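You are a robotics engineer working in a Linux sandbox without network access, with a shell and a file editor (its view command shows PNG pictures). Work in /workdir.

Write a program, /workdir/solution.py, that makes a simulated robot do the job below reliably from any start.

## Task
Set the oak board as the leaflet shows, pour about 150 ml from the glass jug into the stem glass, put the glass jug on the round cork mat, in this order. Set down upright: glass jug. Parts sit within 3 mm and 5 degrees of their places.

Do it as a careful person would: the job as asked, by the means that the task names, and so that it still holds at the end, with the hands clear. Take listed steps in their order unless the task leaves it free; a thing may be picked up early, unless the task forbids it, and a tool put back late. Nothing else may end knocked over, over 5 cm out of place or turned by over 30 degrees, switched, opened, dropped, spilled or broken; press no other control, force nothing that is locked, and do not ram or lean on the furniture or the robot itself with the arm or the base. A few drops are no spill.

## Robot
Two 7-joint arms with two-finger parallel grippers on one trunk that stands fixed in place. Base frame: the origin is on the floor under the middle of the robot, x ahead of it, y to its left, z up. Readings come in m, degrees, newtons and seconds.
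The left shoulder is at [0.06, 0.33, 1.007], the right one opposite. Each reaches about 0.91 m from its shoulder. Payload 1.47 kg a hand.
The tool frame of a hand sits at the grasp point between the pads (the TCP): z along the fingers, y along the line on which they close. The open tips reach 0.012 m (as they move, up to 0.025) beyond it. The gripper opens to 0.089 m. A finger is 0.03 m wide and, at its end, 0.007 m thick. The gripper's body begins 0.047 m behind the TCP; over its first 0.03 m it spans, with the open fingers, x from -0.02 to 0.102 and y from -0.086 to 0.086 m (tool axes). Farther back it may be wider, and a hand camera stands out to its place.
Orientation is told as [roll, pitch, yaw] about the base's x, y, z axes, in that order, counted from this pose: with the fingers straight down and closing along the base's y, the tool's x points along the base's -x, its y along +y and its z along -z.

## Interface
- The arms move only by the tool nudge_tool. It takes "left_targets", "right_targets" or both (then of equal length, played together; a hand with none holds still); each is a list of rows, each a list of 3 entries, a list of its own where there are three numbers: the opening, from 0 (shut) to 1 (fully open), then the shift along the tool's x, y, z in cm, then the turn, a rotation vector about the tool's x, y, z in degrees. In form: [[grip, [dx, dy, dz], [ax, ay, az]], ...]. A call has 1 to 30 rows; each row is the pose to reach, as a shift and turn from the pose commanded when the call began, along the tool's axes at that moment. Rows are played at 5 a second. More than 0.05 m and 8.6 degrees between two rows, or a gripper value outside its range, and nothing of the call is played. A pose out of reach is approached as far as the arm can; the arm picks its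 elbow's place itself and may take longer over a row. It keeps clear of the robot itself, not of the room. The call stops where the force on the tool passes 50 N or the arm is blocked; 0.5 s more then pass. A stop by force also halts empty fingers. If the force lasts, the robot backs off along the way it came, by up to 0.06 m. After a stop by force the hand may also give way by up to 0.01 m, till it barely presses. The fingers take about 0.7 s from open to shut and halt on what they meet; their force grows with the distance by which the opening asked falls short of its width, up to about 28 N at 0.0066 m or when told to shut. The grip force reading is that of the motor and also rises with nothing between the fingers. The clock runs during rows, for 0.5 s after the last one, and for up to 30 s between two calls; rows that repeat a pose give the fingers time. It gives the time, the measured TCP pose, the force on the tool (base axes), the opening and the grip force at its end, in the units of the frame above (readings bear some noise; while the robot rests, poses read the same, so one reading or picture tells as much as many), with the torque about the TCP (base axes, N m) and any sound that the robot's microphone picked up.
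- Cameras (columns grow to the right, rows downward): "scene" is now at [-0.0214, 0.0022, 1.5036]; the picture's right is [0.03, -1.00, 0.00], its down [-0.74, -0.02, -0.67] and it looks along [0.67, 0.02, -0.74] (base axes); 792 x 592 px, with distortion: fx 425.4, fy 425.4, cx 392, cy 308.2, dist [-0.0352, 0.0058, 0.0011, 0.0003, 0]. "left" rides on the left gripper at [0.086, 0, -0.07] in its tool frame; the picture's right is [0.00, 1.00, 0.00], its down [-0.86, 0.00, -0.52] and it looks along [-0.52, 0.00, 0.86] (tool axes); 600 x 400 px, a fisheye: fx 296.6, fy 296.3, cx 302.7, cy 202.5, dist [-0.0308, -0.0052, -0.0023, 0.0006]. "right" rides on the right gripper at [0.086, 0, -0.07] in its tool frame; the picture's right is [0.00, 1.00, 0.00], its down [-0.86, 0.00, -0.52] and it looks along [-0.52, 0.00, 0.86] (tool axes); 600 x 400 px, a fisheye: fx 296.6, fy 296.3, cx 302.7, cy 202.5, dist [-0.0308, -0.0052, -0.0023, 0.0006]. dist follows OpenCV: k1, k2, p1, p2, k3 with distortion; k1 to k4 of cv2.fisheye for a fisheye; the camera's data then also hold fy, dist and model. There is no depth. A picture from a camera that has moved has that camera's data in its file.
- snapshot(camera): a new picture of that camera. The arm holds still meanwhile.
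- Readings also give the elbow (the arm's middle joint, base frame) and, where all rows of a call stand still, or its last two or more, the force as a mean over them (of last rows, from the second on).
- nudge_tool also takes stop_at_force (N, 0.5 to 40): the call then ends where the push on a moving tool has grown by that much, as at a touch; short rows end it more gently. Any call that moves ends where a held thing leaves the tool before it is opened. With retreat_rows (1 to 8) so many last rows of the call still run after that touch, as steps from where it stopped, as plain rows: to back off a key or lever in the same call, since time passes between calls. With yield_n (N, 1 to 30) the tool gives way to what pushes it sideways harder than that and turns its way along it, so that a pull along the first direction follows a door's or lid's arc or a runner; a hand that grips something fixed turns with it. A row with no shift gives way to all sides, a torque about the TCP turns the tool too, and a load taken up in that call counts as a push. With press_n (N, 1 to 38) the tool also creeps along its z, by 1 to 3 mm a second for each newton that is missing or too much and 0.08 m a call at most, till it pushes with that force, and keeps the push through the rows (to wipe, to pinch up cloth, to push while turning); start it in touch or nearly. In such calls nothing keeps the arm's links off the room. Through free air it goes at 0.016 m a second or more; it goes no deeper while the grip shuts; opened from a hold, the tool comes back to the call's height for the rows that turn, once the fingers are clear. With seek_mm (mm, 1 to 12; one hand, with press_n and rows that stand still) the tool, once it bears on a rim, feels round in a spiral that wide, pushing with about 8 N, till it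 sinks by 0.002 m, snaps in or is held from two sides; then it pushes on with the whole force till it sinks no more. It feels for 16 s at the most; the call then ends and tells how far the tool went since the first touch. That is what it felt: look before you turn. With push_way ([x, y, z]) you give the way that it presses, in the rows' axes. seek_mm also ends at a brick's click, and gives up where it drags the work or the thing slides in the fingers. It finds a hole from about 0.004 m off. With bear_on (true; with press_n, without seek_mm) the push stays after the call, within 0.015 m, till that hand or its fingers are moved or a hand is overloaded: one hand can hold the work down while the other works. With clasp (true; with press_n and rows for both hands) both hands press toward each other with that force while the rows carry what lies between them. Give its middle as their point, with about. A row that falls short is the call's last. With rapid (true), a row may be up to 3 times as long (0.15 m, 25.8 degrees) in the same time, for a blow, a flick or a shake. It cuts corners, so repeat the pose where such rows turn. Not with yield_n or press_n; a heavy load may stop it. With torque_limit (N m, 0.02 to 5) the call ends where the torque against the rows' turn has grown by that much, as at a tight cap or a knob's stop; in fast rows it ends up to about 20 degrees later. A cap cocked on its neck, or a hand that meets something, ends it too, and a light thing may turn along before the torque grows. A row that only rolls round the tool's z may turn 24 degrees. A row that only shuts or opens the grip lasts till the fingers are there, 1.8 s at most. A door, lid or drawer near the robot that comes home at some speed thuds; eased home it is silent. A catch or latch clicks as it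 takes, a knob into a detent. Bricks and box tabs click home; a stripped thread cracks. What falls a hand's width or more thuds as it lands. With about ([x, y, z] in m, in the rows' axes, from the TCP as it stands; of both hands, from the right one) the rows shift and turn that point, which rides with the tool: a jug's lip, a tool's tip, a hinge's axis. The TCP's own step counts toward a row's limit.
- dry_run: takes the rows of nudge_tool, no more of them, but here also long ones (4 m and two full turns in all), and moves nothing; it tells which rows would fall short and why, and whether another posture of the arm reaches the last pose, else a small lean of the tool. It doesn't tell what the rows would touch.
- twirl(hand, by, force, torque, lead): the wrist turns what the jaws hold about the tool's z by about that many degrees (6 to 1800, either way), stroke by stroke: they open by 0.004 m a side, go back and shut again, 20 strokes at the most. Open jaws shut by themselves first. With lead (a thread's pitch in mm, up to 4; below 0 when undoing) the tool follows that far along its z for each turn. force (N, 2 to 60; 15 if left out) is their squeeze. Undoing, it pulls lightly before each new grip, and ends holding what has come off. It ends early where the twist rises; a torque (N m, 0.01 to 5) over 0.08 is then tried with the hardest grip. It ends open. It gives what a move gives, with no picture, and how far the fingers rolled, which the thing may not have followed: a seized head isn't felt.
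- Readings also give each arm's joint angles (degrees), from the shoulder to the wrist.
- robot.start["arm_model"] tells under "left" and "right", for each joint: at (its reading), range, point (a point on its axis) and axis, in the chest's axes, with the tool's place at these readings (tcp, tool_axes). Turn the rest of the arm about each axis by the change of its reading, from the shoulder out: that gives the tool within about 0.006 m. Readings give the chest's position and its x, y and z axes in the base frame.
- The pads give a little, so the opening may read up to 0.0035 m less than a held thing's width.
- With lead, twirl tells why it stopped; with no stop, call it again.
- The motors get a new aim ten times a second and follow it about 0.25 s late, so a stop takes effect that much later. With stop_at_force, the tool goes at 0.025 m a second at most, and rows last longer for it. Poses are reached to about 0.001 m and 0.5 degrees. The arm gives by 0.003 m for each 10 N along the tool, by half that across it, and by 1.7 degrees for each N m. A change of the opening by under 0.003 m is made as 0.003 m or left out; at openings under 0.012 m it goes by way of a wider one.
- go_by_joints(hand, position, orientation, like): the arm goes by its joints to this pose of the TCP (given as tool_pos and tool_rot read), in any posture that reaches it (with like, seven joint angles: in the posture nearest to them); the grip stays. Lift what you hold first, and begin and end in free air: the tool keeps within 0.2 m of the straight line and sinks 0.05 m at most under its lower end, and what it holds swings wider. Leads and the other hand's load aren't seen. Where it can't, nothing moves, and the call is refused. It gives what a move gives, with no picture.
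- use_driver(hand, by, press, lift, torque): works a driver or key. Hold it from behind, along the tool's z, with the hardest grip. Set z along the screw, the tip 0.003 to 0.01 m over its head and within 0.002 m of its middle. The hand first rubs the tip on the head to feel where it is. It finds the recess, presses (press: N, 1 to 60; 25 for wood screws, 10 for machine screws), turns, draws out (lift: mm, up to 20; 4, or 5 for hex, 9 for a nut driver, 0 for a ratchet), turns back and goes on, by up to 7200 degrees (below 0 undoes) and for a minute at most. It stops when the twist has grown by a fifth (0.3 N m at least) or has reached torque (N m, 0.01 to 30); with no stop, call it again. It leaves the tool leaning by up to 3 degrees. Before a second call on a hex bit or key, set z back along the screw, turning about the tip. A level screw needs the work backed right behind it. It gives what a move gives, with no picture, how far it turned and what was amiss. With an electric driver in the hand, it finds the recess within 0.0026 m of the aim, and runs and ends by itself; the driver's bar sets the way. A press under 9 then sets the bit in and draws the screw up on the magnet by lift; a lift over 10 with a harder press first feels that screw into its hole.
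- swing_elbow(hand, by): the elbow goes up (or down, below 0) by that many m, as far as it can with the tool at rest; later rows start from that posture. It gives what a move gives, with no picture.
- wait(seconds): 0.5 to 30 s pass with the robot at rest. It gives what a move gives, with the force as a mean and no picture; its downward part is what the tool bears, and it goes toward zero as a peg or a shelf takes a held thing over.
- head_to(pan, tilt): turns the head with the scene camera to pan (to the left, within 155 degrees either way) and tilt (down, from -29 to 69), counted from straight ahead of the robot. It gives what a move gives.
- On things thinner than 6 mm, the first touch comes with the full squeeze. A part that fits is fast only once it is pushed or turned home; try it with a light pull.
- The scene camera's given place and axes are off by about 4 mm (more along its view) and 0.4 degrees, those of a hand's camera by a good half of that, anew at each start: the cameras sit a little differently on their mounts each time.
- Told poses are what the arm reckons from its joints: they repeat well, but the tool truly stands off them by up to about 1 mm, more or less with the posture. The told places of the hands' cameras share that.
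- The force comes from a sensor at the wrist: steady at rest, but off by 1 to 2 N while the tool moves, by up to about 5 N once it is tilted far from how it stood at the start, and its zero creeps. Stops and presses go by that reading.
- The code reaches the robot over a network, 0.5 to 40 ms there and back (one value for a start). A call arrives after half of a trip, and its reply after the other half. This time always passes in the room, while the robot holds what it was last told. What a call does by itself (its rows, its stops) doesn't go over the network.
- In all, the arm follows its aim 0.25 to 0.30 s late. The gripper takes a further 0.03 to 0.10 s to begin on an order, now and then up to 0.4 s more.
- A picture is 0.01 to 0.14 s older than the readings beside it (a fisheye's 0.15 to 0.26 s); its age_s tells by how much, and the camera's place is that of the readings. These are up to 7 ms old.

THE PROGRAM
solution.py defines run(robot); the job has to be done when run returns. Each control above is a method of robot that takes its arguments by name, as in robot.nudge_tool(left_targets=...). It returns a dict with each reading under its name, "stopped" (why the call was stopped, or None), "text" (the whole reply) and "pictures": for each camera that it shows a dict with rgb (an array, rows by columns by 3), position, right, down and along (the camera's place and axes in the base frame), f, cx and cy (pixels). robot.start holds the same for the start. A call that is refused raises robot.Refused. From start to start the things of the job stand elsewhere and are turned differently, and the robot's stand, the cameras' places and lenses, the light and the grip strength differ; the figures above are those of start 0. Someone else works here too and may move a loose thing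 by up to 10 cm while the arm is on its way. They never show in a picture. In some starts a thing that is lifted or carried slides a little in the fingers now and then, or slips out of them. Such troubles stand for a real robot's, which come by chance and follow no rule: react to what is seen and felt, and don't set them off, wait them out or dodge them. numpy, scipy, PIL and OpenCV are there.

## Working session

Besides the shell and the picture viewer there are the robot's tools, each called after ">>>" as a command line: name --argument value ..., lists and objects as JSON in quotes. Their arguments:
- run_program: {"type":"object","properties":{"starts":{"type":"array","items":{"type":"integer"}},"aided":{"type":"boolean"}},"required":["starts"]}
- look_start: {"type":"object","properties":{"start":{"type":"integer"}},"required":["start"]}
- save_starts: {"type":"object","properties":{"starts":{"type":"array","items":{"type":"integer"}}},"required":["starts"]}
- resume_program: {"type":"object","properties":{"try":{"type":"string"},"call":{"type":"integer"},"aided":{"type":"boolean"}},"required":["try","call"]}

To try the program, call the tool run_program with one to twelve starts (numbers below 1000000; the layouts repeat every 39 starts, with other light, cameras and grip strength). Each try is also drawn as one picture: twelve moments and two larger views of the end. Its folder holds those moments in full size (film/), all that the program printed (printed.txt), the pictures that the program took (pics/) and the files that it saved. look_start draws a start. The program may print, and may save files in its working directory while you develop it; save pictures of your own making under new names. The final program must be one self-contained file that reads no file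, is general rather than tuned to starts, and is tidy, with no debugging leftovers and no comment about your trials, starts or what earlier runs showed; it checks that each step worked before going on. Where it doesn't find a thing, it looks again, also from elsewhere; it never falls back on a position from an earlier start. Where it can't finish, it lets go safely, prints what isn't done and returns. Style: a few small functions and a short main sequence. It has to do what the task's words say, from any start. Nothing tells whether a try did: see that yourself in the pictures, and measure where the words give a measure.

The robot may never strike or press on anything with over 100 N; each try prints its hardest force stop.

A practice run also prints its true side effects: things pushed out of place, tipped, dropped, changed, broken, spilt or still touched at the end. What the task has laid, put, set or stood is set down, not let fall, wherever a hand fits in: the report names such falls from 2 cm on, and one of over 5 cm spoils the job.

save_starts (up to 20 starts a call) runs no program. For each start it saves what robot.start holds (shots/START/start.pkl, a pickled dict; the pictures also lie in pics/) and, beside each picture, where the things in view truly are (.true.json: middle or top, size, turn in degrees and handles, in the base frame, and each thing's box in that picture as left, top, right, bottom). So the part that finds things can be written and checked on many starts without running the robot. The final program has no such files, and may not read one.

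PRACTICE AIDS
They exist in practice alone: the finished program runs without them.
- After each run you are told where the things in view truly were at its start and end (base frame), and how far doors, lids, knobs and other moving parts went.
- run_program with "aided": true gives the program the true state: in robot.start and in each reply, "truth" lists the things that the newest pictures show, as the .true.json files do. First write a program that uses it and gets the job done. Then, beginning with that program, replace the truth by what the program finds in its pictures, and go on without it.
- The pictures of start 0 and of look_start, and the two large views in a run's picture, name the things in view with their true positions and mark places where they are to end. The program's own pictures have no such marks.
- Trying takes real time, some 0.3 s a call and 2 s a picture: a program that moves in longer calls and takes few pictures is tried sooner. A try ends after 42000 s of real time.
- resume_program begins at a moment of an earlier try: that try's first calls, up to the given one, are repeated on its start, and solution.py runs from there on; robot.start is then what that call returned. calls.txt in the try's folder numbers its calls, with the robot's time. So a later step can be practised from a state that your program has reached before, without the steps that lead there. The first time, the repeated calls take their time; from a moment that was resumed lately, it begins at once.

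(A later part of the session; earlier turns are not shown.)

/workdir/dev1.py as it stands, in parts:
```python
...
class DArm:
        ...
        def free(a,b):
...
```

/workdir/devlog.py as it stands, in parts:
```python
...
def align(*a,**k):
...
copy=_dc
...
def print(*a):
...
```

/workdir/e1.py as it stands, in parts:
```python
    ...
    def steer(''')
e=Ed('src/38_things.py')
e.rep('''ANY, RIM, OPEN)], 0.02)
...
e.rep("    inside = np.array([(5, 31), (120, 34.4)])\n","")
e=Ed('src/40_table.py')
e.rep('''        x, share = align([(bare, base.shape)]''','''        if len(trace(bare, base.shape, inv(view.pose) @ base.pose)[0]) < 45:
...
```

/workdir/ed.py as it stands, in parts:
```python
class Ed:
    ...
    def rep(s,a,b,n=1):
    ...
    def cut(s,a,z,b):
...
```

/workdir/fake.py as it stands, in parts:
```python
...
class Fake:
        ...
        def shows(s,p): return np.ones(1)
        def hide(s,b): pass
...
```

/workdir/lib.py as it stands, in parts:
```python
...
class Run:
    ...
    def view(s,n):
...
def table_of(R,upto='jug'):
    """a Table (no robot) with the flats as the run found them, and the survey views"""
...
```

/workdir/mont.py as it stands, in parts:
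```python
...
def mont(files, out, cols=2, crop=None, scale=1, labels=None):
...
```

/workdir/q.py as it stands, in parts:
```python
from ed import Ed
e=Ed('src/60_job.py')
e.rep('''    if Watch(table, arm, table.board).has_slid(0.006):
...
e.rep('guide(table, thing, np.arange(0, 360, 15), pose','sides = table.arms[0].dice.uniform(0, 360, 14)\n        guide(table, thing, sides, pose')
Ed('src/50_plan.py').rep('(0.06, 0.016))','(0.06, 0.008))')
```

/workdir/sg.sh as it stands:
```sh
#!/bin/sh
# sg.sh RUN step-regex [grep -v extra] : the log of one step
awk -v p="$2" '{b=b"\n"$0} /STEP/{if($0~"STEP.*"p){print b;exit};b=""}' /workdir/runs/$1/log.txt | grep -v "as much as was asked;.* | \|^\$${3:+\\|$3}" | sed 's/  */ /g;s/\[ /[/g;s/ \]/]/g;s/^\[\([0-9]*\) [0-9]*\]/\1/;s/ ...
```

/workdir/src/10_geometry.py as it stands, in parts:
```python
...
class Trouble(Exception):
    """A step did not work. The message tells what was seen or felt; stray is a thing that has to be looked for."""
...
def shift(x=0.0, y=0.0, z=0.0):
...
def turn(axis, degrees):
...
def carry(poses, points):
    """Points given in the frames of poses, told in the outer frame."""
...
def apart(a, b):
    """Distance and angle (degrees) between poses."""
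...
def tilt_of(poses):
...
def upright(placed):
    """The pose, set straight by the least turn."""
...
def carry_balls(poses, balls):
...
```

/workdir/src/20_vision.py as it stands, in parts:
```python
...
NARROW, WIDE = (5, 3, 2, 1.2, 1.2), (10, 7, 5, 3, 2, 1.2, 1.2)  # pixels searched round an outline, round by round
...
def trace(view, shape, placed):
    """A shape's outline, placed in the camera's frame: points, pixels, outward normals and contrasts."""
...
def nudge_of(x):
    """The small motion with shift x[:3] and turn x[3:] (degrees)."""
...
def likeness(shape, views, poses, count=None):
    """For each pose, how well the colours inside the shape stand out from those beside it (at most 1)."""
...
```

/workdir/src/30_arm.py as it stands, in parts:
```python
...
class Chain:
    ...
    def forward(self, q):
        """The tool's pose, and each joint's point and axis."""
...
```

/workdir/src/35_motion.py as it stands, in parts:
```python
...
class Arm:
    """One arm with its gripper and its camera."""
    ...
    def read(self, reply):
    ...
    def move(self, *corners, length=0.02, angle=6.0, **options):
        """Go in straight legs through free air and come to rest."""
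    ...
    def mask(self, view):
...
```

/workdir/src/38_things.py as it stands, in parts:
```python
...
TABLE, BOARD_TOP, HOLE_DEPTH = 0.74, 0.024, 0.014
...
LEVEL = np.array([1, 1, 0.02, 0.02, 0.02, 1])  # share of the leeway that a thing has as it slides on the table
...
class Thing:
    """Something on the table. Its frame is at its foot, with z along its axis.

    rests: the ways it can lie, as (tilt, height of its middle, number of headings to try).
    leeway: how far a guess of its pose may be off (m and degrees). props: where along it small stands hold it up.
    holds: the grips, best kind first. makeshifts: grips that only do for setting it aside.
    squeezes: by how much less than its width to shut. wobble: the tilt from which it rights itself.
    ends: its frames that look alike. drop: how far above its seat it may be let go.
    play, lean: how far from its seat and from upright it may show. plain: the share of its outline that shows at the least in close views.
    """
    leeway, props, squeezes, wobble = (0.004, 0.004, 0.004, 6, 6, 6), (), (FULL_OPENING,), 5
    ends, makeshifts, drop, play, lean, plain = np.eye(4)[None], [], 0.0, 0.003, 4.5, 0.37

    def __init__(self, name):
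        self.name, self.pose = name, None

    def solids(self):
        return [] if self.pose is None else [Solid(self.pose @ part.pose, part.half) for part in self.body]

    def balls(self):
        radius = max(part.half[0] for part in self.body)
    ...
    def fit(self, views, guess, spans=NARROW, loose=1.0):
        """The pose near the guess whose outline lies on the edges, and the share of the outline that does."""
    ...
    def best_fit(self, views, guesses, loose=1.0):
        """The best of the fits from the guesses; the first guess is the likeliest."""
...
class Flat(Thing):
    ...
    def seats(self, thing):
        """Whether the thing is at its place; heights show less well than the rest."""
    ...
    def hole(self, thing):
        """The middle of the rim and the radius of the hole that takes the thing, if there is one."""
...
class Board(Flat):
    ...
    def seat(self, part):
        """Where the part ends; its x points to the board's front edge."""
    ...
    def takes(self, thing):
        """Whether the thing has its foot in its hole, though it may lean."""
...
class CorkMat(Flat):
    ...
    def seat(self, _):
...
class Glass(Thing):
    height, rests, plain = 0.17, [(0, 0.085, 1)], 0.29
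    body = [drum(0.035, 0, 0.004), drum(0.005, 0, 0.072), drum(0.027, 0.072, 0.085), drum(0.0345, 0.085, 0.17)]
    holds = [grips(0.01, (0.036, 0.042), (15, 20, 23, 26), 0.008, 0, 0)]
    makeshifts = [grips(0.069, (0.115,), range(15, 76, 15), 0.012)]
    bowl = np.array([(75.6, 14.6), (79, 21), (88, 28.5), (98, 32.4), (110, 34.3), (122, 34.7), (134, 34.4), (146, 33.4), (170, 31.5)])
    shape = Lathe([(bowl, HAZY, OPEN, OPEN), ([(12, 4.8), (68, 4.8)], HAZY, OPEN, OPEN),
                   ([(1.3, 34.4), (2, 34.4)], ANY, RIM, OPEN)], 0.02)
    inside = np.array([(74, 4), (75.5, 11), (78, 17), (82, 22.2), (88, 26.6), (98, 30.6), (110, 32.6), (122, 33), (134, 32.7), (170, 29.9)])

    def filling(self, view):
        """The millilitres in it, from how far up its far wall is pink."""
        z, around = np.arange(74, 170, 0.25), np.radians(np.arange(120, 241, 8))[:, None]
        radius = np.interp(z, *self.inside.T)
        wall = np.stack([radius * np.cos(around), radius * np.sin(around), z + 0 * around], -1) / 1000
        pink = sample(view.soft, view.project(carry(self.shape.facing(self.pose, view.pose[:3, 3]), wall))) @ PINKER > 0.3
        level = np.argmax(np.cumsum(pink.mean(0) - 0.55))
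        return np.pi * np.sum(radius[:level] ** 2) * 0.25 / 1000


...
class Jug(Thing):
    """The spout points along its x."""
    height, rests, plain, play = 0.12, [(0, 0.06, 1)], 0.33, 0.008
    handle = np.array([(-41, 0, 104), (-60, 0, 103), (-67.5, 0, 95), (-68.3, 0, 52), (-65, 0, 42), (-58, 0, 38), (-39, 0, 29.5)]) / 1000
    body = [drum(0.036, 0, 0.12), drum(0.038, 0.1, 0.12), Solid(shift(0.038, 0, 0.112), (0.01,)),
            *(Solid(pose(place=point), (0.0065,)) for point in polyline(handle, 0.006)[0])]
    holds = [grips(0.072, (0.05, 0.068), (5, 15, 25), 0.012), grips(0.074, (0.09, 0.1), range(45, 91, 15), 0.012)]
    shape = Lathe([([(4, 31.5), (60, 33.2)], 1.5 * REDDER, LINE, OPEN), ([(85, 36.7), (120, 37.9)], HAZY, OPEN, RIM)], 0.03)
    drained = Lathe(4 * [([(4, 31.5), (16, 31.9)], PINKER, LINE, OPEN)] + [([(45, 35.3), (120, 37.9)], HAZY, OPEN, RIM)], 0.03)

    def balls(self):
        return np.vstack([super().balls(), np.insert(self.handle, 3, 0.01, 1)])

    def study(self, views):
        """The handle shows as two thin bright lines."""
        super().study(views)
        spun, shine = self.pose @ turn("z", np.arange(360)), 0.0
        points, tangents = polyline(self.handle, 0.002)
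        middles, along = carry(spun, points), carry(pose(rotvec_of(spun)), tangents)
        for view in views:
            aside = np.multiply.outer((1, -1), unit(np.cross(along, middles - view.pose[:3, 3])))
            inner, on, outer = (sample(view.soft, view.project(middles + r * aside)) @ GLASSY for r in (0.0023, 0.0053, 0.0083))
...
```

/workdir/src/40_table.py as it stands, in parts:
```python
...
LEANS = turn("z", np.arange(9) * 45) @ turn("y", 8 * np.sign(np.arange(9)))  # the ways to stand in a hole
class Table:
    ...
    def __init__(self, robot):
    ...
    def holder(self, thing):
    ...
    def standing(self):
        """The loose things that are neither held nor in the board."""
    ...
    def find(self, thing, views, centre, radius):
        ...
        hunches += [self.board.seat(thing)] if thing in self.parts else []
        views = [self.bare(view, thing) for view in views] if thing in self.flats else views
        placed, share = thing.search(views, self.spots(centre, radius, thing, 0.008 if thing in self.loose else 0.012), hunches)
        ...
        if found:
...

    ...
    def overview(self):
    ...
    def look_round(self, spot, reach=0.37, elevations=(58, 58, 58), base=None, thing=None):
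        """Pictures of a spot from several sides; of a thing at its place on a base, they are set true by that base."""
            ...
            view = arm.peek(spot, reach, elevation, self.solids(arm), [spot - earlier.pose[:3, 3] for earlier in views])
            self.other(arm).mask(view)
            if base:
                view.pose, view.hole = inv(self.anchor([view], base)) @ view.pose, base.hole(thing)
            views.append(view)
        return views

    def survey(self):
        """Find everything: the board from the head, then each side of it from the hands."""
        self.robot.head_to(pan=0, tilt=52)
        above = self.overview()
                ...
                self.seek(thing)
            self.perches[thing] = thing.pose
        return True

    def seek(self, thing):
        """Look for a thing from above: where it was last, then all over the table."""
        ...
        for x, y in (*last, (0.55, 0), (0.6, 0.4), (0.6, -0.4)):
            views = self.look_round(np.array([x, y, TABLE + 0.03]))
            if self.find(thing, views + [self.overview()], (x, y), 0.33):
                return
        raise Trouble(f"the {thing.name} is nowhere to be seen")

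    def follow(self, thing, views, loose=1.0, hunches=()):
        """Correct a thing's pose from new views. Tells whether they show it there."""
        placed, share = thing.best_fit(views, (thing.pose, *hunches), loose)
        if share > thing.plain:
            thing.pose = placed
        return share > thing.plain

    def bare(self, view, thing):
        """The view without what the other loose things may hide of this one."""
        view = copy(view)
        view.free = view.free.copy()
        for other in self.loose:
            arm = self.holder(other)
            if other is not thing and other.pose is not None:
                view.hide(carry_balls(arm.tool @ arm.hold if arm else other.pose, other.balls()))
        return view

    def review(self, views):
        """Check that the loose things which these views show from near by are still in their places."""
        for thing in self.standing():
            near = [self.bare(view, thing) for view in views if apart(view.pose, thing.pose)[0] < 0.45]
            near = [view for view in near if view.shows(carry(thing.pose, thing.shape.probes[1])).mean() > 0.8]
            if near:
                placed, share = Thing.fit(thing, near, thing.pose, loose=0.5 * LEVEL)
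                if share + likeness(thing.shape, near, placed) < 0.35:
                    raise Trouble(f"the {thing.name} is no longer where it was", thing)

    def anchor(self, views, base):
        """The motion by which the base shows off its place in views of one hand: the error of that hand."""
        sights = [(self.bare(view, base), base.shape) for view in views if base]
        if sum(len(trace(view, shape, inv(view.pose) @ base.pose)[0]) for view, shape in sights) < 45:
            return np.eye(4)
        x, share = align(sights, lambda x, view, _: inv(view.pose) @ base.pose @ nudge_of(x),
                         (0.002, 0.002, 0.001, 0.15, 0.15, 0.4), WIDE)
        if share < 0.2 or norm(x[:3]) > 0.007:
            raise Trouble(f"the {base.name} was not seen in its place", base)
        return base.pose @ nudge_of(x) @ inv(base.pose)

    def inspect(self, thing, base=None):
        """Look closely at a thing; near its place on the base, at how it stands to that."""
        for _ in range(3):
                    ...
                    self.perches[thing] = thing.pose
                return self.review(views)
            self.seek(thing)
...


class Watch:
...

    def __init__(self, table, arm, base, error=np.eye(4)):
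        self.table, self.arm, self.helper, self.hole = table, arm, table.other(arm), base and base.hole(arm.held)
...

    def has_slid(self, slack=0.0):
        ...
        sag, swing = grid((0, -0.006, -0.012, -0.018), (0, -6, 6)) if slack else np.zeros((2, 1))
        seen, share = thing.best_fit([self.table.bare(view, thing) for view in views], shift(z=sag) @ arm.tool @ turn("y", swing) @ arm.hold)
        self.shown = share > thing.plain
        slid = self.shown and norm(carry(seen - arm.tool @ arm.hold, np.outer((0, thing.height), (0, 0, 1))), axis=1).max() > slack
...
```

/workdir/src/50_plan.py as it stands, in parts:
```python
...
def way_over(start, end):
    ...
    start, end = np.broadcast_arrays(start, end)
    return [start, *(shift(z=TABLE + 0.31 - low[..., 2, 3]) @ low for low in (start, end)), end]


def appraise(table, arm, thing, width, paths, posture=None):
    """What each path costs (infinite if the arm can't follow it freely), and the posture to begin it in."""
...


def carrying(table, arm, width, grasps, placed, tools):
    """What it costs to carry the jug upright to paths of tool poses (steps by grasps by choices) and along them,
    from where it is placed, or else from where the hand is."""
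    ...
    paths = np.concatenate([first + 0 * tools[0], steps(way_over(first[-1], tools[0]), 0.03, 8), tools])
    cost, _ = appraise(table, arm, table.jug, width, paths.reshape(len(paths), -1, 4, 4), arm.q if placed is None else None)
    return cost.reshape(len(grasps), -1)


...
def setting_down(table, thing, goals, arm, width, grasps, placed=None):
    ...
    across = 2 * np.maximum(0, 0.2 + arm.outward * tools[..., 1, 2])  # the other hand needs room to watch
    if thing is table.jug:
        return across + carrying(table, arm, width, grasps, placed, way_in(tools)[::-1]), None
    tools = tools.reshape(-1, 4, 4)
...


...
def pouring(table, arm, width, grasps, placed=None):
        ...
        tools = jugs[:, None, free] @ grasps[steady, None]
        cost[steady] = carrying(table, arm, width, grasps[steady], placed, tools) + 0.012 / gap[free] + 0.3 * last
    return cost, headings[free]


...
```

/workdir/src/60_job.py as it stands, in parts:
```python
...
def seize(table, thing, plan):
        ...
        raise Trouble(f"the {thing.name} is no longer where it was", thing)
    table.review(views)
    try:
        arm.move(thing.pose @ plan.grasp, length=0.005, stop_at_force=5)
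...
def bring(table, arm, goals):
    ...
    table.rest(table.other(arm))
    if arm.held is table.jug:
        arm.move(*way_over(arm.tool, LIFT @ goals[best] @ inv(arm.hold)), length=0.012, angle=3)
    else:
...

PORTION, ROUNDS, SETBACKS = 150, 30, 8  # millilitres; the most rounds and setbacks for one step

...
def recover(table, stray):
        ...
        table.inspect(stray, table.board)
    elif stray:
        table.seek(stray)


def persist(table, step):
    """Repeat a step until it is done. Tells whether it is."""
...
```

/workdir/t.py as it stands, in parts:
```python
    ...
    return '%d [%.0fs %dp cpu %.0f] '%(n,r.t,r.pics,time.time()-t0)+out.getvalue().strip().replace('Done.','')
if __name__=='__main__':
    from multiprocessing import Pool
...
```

View /workdir/v/a.png

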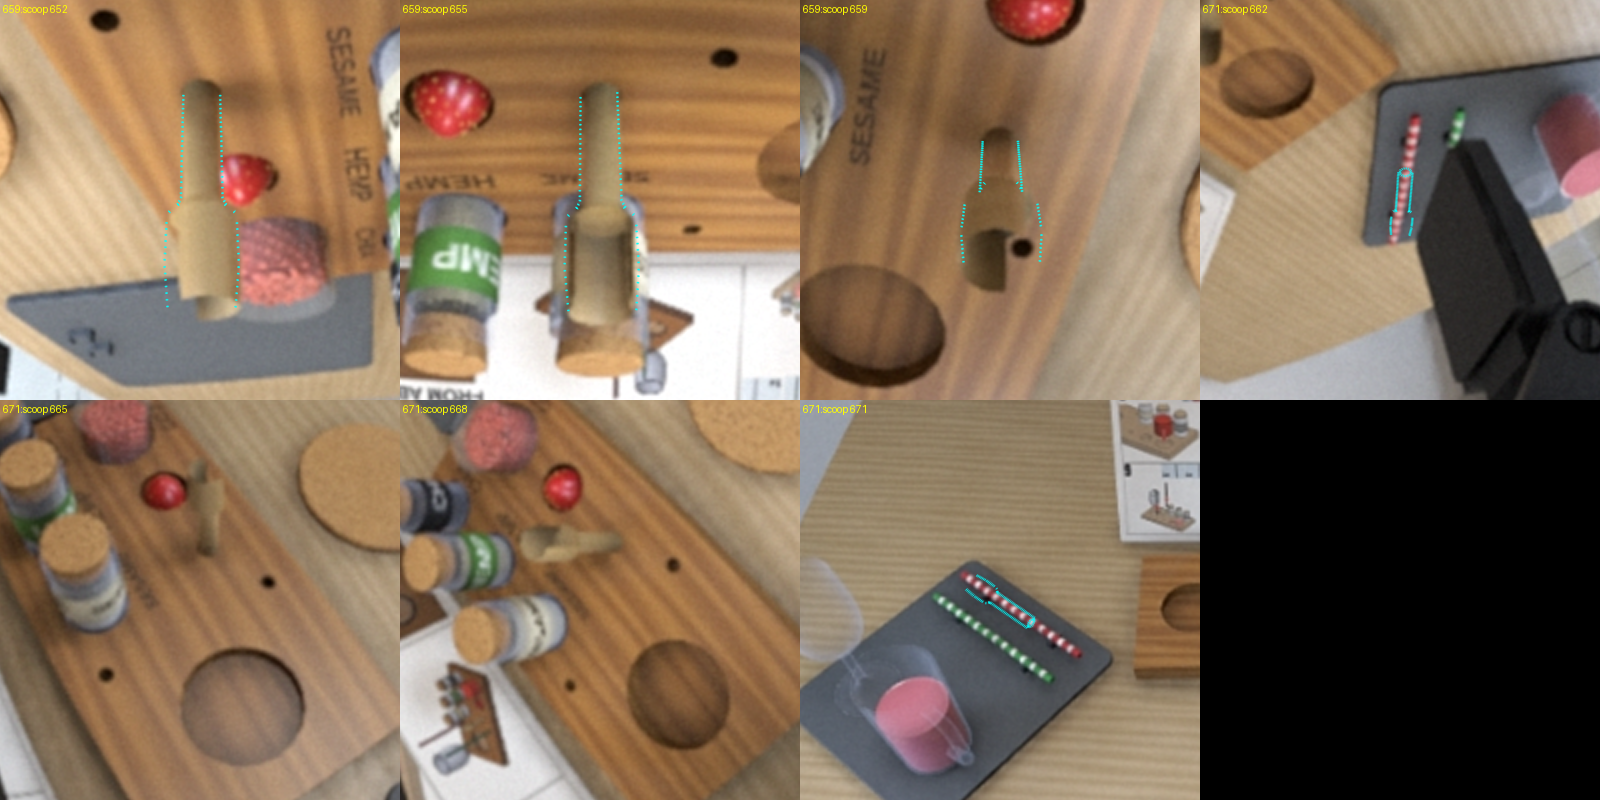

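```bash
cd /workdir && cat > w3.py <<'E'
"""share of the scoop fit at its seat when the hole is empty / filled"""
import os;os.environ['OMP_NUM_THREADS']='1'
from lib import *
def one(d):
    R=Run(d.split('/')[-1]);t,_=table_of(R);s=t.scoop;out=[]
    S=[f for f in R.fits if f[1]=='strawberry' and len(f[3])==3][-1:]+[f for f in R.fits if f[1]=='scoop' and len(f[3])==3 and tilt_of(f[2])<10][:3]
    for f in S:
        V=[R.view(v[0]) for v in f[3]]
        for v in V: v.hole=t.board.hole(s)
        P,sh=s.best_fit(V,t.board.seat(s)@LEANS);s.pose=P
        out.append('%.2f%s'%(sh,'+' if t.board.seats(s) else 't' if t.board.takes(s) else '-'))
    return d[-3:]+' '+' '.join(out)
from multiprocessing import Pool
print(' | '.join(Pool(2).imap(one,sorted(glob.glob('runs/04[45]_*')))))
E
python3 w3.py; for x in "240 face.scoop" "251 put.red" "253 put.glass" "253 put.green" "257 put.red"; do set -- $x; echo "== $x"; W=110 ./sg.sh 045_start$1 $2 "squeeze\|DIP\|steer\|closed\|letgo" | grep -B4 "T:" | head -24; done
```

```text
196 0.25t 0.65+ 0.65+ 0.63+ | 198 0.18+ 0.24t 0.24t 0.71+ | 203 0.22+ 0.68+ 0.61+ 0.63+ | 205 0.21t 0.67+ 0.66+ | 207 0.23t 0.61+ 0.67+ | 213 0.25+ 0.57+ 0.67+ | 216 0.30t | 217 0.24+ 0.66+ 0.59+ | 221 0.22t 0.60+ 0.59+ 0.61+ | 226 0.25t 0.69+ 0.69+ | 230 0.21t 0.69+ 0.67+ 0.66+ | 233 0.23+ 0.68+ 0.61+ | 238 0.30t 0.67+ 0.64+ | 240 0.21t 0.43+ 0.43+ 0.54+ | 243 0.22+ 0.69+ 0.72+ 0.61+ | 245 0.29+ 0.61+ 0.69+ 0.61+ | 247 0.26t 0.61+ 0.64+ | 249 0.21t 0.59+ 0.45+ 0.45+ | 251 0.25t 0.74+ 0.58+ | 253 0.23+ 0.60+ 0.58+ | 257 0.34t 0.65+ 0.61+ | 261 0.23t 0.72+ 0.60+ | 263 0.21t 0.61+ 0.68+ | 270 0.23t 0.69+ 0.69+
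== 240 face.scoop
532 find scoop False -0.27 0.53 err [-0.2 0.2 -0.3] tilt 0.1/0
544 find scoop False -0.25 0.53 err [-0.2 0.2 -0.3] tilt 0.1/0
556 find scoop False -0.20 0.68 err [-0.2 0.2 -0.3] tilt 0.1/0
568 find scoop False -0.24 0.68 err [-0.2 0.2 -0.3] tilt 0.1/0
568 T: the scoop is nowhere to be seen
== 251 put.red
653 not seated red straw [1.4 -1.1 2.3] [-9.5 4.2 45.4] err [-1.5 14.4 -0.4] tilt 0.0/10
653 GUIDE 10.1 cost 0.7 left
659 follow red straw + 0.48 0.60 err [-1.8 -0. 0.5] tilt 10.1/10
693 anchor 1 [-0.3 -1. 0.7] [-0. -0. -0.1] 0.77
696 T: the board was not seen in its place
--
823 follow red straw + 0.48 0.36 err [-0.2 -1.1 0.8] tilt 8.7/9
823 not seated red straw [-0.7 0.6 1.8] [6.8 5.7 -45.2] err [4.2 -13.9 0.] tilt 0.0/9
823 GUIDE 8.7 cost 1.5 left
830 follow red straw False 0.44 0.54 err [-0.2 -1.1 0.8] tilt 8.7/9
859 T: the board was not seen in its place
--
882 follow red straw + 0.41 0.35 err [-0. -1.1 0.2] tilt 2.1/2
882 not seated red straw [-0.2 -0.4 1.6] [-2.1 0.5 -0.] err [0.4 2. -1.4] tilt 0.0/2
882 GUIDE 2.1 cost 0.7 left
889 follow red straw + 0.46 0.61 err [-0.5 -1. 0.2] tilt 2.1/2
926 T: the fingers did not find the red straw
--
937 not seated red straw [-0.9 -0.9 1.9] [-6.2 8.2 45.1] err [6.4 13. -0.4] tilt 0.0/10
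937 GUIDE 10.0 cost 1.1 left
944 follow red straw + 0.48 0.55 err [-0.7 0.1 0.] tilt 10.0/10
968 anchor 1 [-0.7 -0.7 0.4] [0. 0. -0.1] 0.80
971 T: the board was not seen in its place
985 find board + 0.44 0.60 err [0.4 -0.9 -0.8] tilt 0.0/0
== 253 put.glass
540 follow glass + 0.53 0.54 err [-0.7 0.4 -0.5] tilt 0.3/0
540 find glass + 0.53 0.53 err [-0.7 0.5 -0.5] tilt 0.3/0
540 plan glass cost 1.42 left 0.01 pitch 20 camup 0.9 z 0.048 [68. 21. -21. 125. -43. 89. 149.]
547 follow glass + -0.01 0.52 err [0.4 1.2 -0.7] tilt 0.0/0
547 T: the glass is no longer where it was
--
570 follow glass + 0.42 0.52 err [0.4 0.1 -0.1] tilt 0.2/0
570 find glass + 0.42 0.52 err [0.4 0.1 -0.1] tilt 0.2/0
570 plan glass cost 2.14 left 0.01 pitch 20 camup 0.9 z 0.048 [68. 21. -21. 125. -43. 89. 149.]
577 follow glass + -0.00 0.51 err [0.3 0.6 0.1] tilt 0.0/0
577 T: the glass is no longer where it was
== 253 put.green
895 follow green straw + 0.76 0.37 err [-0.3 -0.4 -0.4] tilt 89.7/90
895 find green straw + 0.75 0.36 err [-0.3 -0.3 -0.3] tilt 89.7/90
895 plan green straw cost 3.83 left 0.008 pitch 30 camup -0.9 z 0.176 [12. 50. -3. 56. -13. 100. 149.]
901 follow green straw + 0.51 0.58 err [-0.3 -0.2 -0.3] tilt 89.7/90
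903 T: the left hand fell 22 mm and 0 degrees short (stopped in row 11 (left hand): the force on the tool chan
--
1117 follow green straw + 0.76 0.47 err [-0.1 -0.3 0.6] tilt 10.4/10
1117 not seated green straw [-0.4 -0.8 2.7] [-2.4 11.3 89.3] err [8.3 13.7 -0.6] tilt 0.1/10
1117 GUIDE 10.4 cost 0.8 left
1124 follow green straw False 0.47 0.32 err [-0.1 -0.3 0.6] tilt 10.4/10
1124 T: the jug is no longer where it was
== 257 put.red
759 find red straw False 0.02 0.06 err [-8.4 11. 0.4] tilt 0.1/10
771 find red straw False 0.06 0.10 err [-8.4 11. 0.4] tilt 0.1/10
783 find red straw False 0.07 0.11 err [-8.4 11. 0.4] tilt 0.1/10
795 find red straw False 0.01 0.04 err [-8.4 11. 0.4] tilt 0.1/10
795 T: the red straw is nowhere to be seen
```

```bash
cd /workdir && for s in 238 240 243 247 249 251 253 257 261 263 270; do echo "$s: $(grep '\] filling' runs/045_start$s/log.txt | awk '{v=$4; t=$5; gsub(/[\[\]]/,"",t); if(v>3||on){if(!on)printf("@%s ",t);on=1;printf("%s ",v)}; if(t+0>20)l=t} END{printf("@%s",l)}')"; done; W=120 ./sg.sh 045_start253 put.green "squeeze\|steer\|closed" | sed -n '1,32p'
```

```text
238: @59 6 10 16 20 26 32 36 41 46 51 55 62 67 72 77 83 88 94 98 103 108 113 117 122 129 132 135 139 146 @78
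240: @55 6 8 11 16 19 24 28 32 36 40 44 51 55 60 66 70 77 81 86 92 96 99 107 112 116 120 124 133 138 142 149 @75
243: @58 5 6 8 10 12 18 19 22 28 36 43 49 55 53 66 73 77 83 92 96 103 110 114 119 127 133 139 159 @76
247: @60 5 7 11 12 18 20 26 28 36 46 49 54 60 67 73 78 82 88 94 103 107 116 114 126 129 141 175 @77
249: @63 17 23 28 28 36 46 57 54 58 85 91 78 100 106 110 115 121 126 136 137 141 152 @77
251: @59 10 16 23 26 32 34 40 44 49 55 59 69 69 74 80 83 96 96 99 105 117 121 125 133 133 139 160 @76
253: @61 14 23 30 38 43 50 56 64 69 74 80 86 90 97 101 108 111 116 121 126 130 134 139 148 @76
257: @53 4 4 4 4 4 4 4 4 4 19 34 41 49 55 63 69 74 79 86 91 96 102 108 112 117 121 128 133 137 144 147 @73
261: @63 14 23 31 38 45 52 57 62 68 74 78 84 91 94 99 104 111 115 119 122 127 132 135 138 143 149 @80
263: @53 4 8 12 13 14 13 14 14 14 14 13 40 48 58 65 71 80 85 91 96 100 106 113 117 122 127 134 139 142 @71
270: @60 5 7 11 15 20 24 30 34 40 44 49 54 61 65 71 76 81 87 93 98 101 106 110 115 119 122 127 131 135 139 144 @81
755 follow green straw + 0.75 0.44 err [-0.9 -0.3 -0.4] tilt 89.9/90
755 find green straw + 0.76 0.45 err [-0.9 -0.3 -0.4] tilt 90.1/90
755 plan green straw cost 1.94 left 0.008 pitch 50 camup -0.6 z 0.108 [8. 60. -32. 51. 11. 123. 159.]
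761 follow green straw + 0.52 0.54 err [-0.8 -0. -0.4] tilt 90.1/90
807 anchor 3 [-0.6 -1.3 0.6] [-0. 0.1 -0.1] 0.76
812 anchor 1 [-0.8 -0.4 0.9] [-0. -0. -0.1] 0.65
814 watch UNSEEN [-1.4 -0.7 -0.9] 0.5deg sh 0.01 err [0.8 -299.8 130.5] tilt 0.6/90 SLID [134. 292. 63.] side 1.0 0.24
818 watch UNSEEN [0.4 -0.2 2.6] 0.1deg sh 0.00 err [1.1 -300.6 121.3] tilt 0.2/90 SLID [125. 294. 51.] 
822 watch UNSEEN [0.4 -0.3 2.7] 0.2deg sh 0.00 err [1.2 -299.9 120.8] tilt 0.3/90 SLID [124. 294. 50.] 
822 ENTER False
844 watch UNSEEN [4.3 -1.4 13.7] 6.5deg sh 0.03 err [-141.2 -83.3 47.9] tilt 96.2/90 SLID [-13. -164. 52.] side 0.8 0.28
863 letgo tilts [90, 90, 90, 90, 90, 90]
874 follow green straw False 0.04 0.00 err [-145. -81.4 5.5] tilt 90.0/90
874 find green straw False 0.04 0.00 err [-145. -81.4 5.5] tilt 90.0/90
886 find green straw + 0.50 0.32 err [1. 0.9 -3.7] tilt 89.9/90
895 follow green straw + 0.76 0.37 err [-0.3 -0.4 -0.4] tilt 89.7/90
895 find green straw + 0.75 0.36 err [-0.3 -0.3 -0.3] tilt 89.7/90
895 plan green straw cost 3.83 left 0.008 pitch 30 camup -0.9 z 0.176 [12. 50. -3. 56. -13. 100. 149.]
901 follow green straw + 0.51 0.58 err [-0.3 -0.2 -0.3] tilt 89.7/90
903 T: the left hand fell 22 mm and 0 degrees short (stopped in row 11 (left hand): the force on the tool changed by as 
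909 MOVED glass jug [-3. -1. 0.] since 901 tilt 0
916 follow green straw + 0.76 0.44 err [-0.6 -0.1 -0.1] tilt 90.0/90
916 find green straw + 0.76 0.44 err [-0.6 -0.1 -0.2] tilt 90.0/90
916 plan green straw cost 3.14 left 0.008 pitch 40 camup -0.8 z 0.178 [-42. -9. 10. 146. 60. 47. -117.]
922 follow green straw + 0.58 0.53 err [-0.8 -0.2 -0.2] tilt 90.0/90
958 anchor 3 [-0.8 -1.4 -0.4] [0. 0. 0.] 0.63
963 anchor 1 [0.2 0. 0.8] [-0. 0. -0.1] 0.70
965 watch [0.2 0.4 -0.6] 0.3deg sh 0.41 err [-0.5 0.7 -0.9] tilt 0.5/0 side 0.9 0.25
969 watch [0.3 0.3 -0.6] 0.2deg sh 0.44 err [-1.1 1.7 -1.1] tilt 0.4/1 
973 watch [0.6 -0.8 -0.1] 0.3deg sh 0.45 err [-0.5 1.4 -0.3] tilt 0.5/0 
979 watch [-0.2 1. -0.] 0.4deg sh 0.40 err [-0.7 1.5 -1.] tilt 0.0/0 
983 watch [0. -1.1 -0.] 0.5deg sh 0.41 err [-0.4 1.1 -0.7] tilt 0.5/0 
```

```bash
cd /workdir && W=110 ./sg.sh 045_start257 put.red "squeeze\|DIP\|steer\|closed\|watch" | sed -n '6,16p'; python3 - <<'E'
from lib import *
ims=[]
for r,ns in (('045_start251',(696,859)),('045_start253',(1124,)),('045_start257',(741,744,747))):
    R=Run(r)
    for n in ns: ims.append(np.uint8(np.clip(R.view(min(R.V,key=lambda k:abs(k-n))).rgb,0,255)))
mont([cv2.resize(i,None,fx=.8,fy=.8) for i in ims],'v/a.png',3)
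E
```

```text
700 anchor 1 [-0.9 -1.3 -0.] [0.1 0. 0.1] 0.79
720 ENTER +
738 letgo tilts [0, 10, 10, 10, 10, 10]
741 anchor 1 [-0.6 -0.6 0.4] [0. 0. -0.] 0.68
744 anchor 1 [-0.3 4.3 -0.] [-0. -0. -0.] 0.32
747 anchor 1 [-0.7 -0.9 0.8] [0. -0. 0.2] 0.53
747 follow red straw False 0.02 0.04 err [-8.4 11. 0.4] tilt 0.1/10
747 find red straw False 0.02 0.04 err [-8.4 11. 0.4] tilt 0.1/10
759 find red straw False 0.02 0.06 err [-8.4 11. 0.4] tilt 0.1/10
771 find red straw False 0.06 0.10 err [-8.4 11. 0.4] tilt 0.1/10
783 find red straw False 0.07 0.11 err [-8.4 11. 0.4] tilt 0.1/10
```

View /workdir/v/a.png

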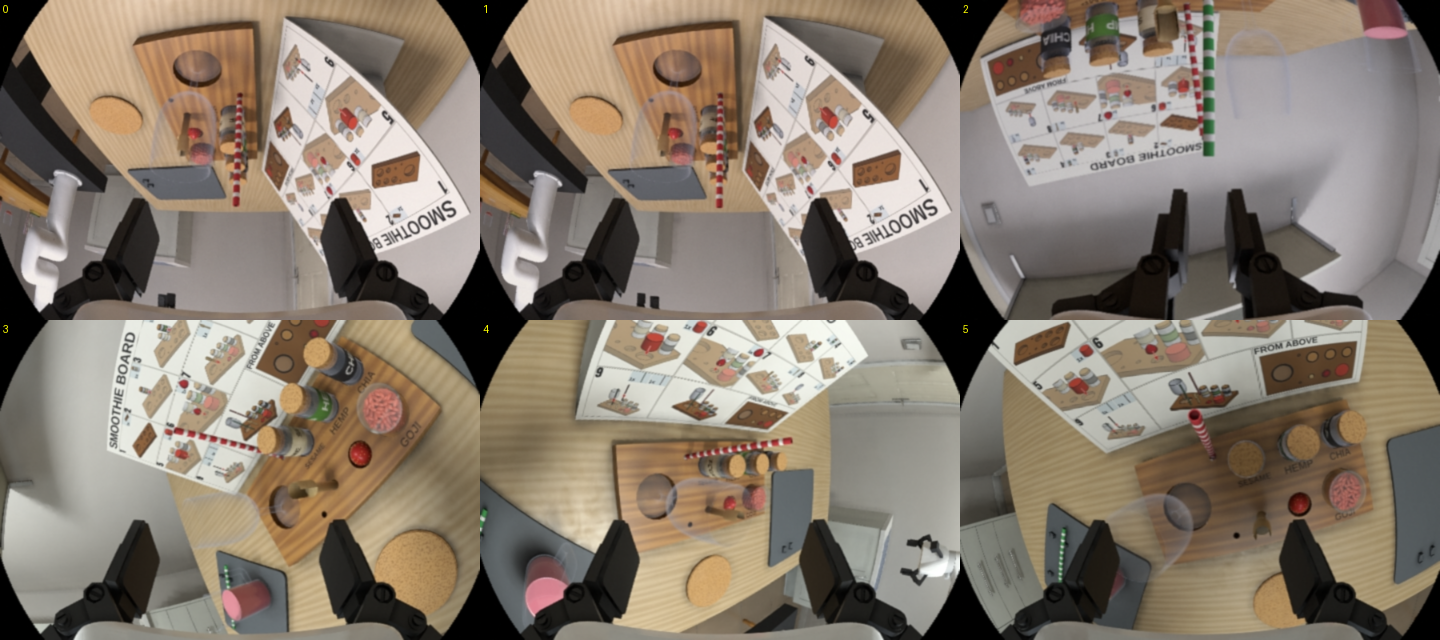

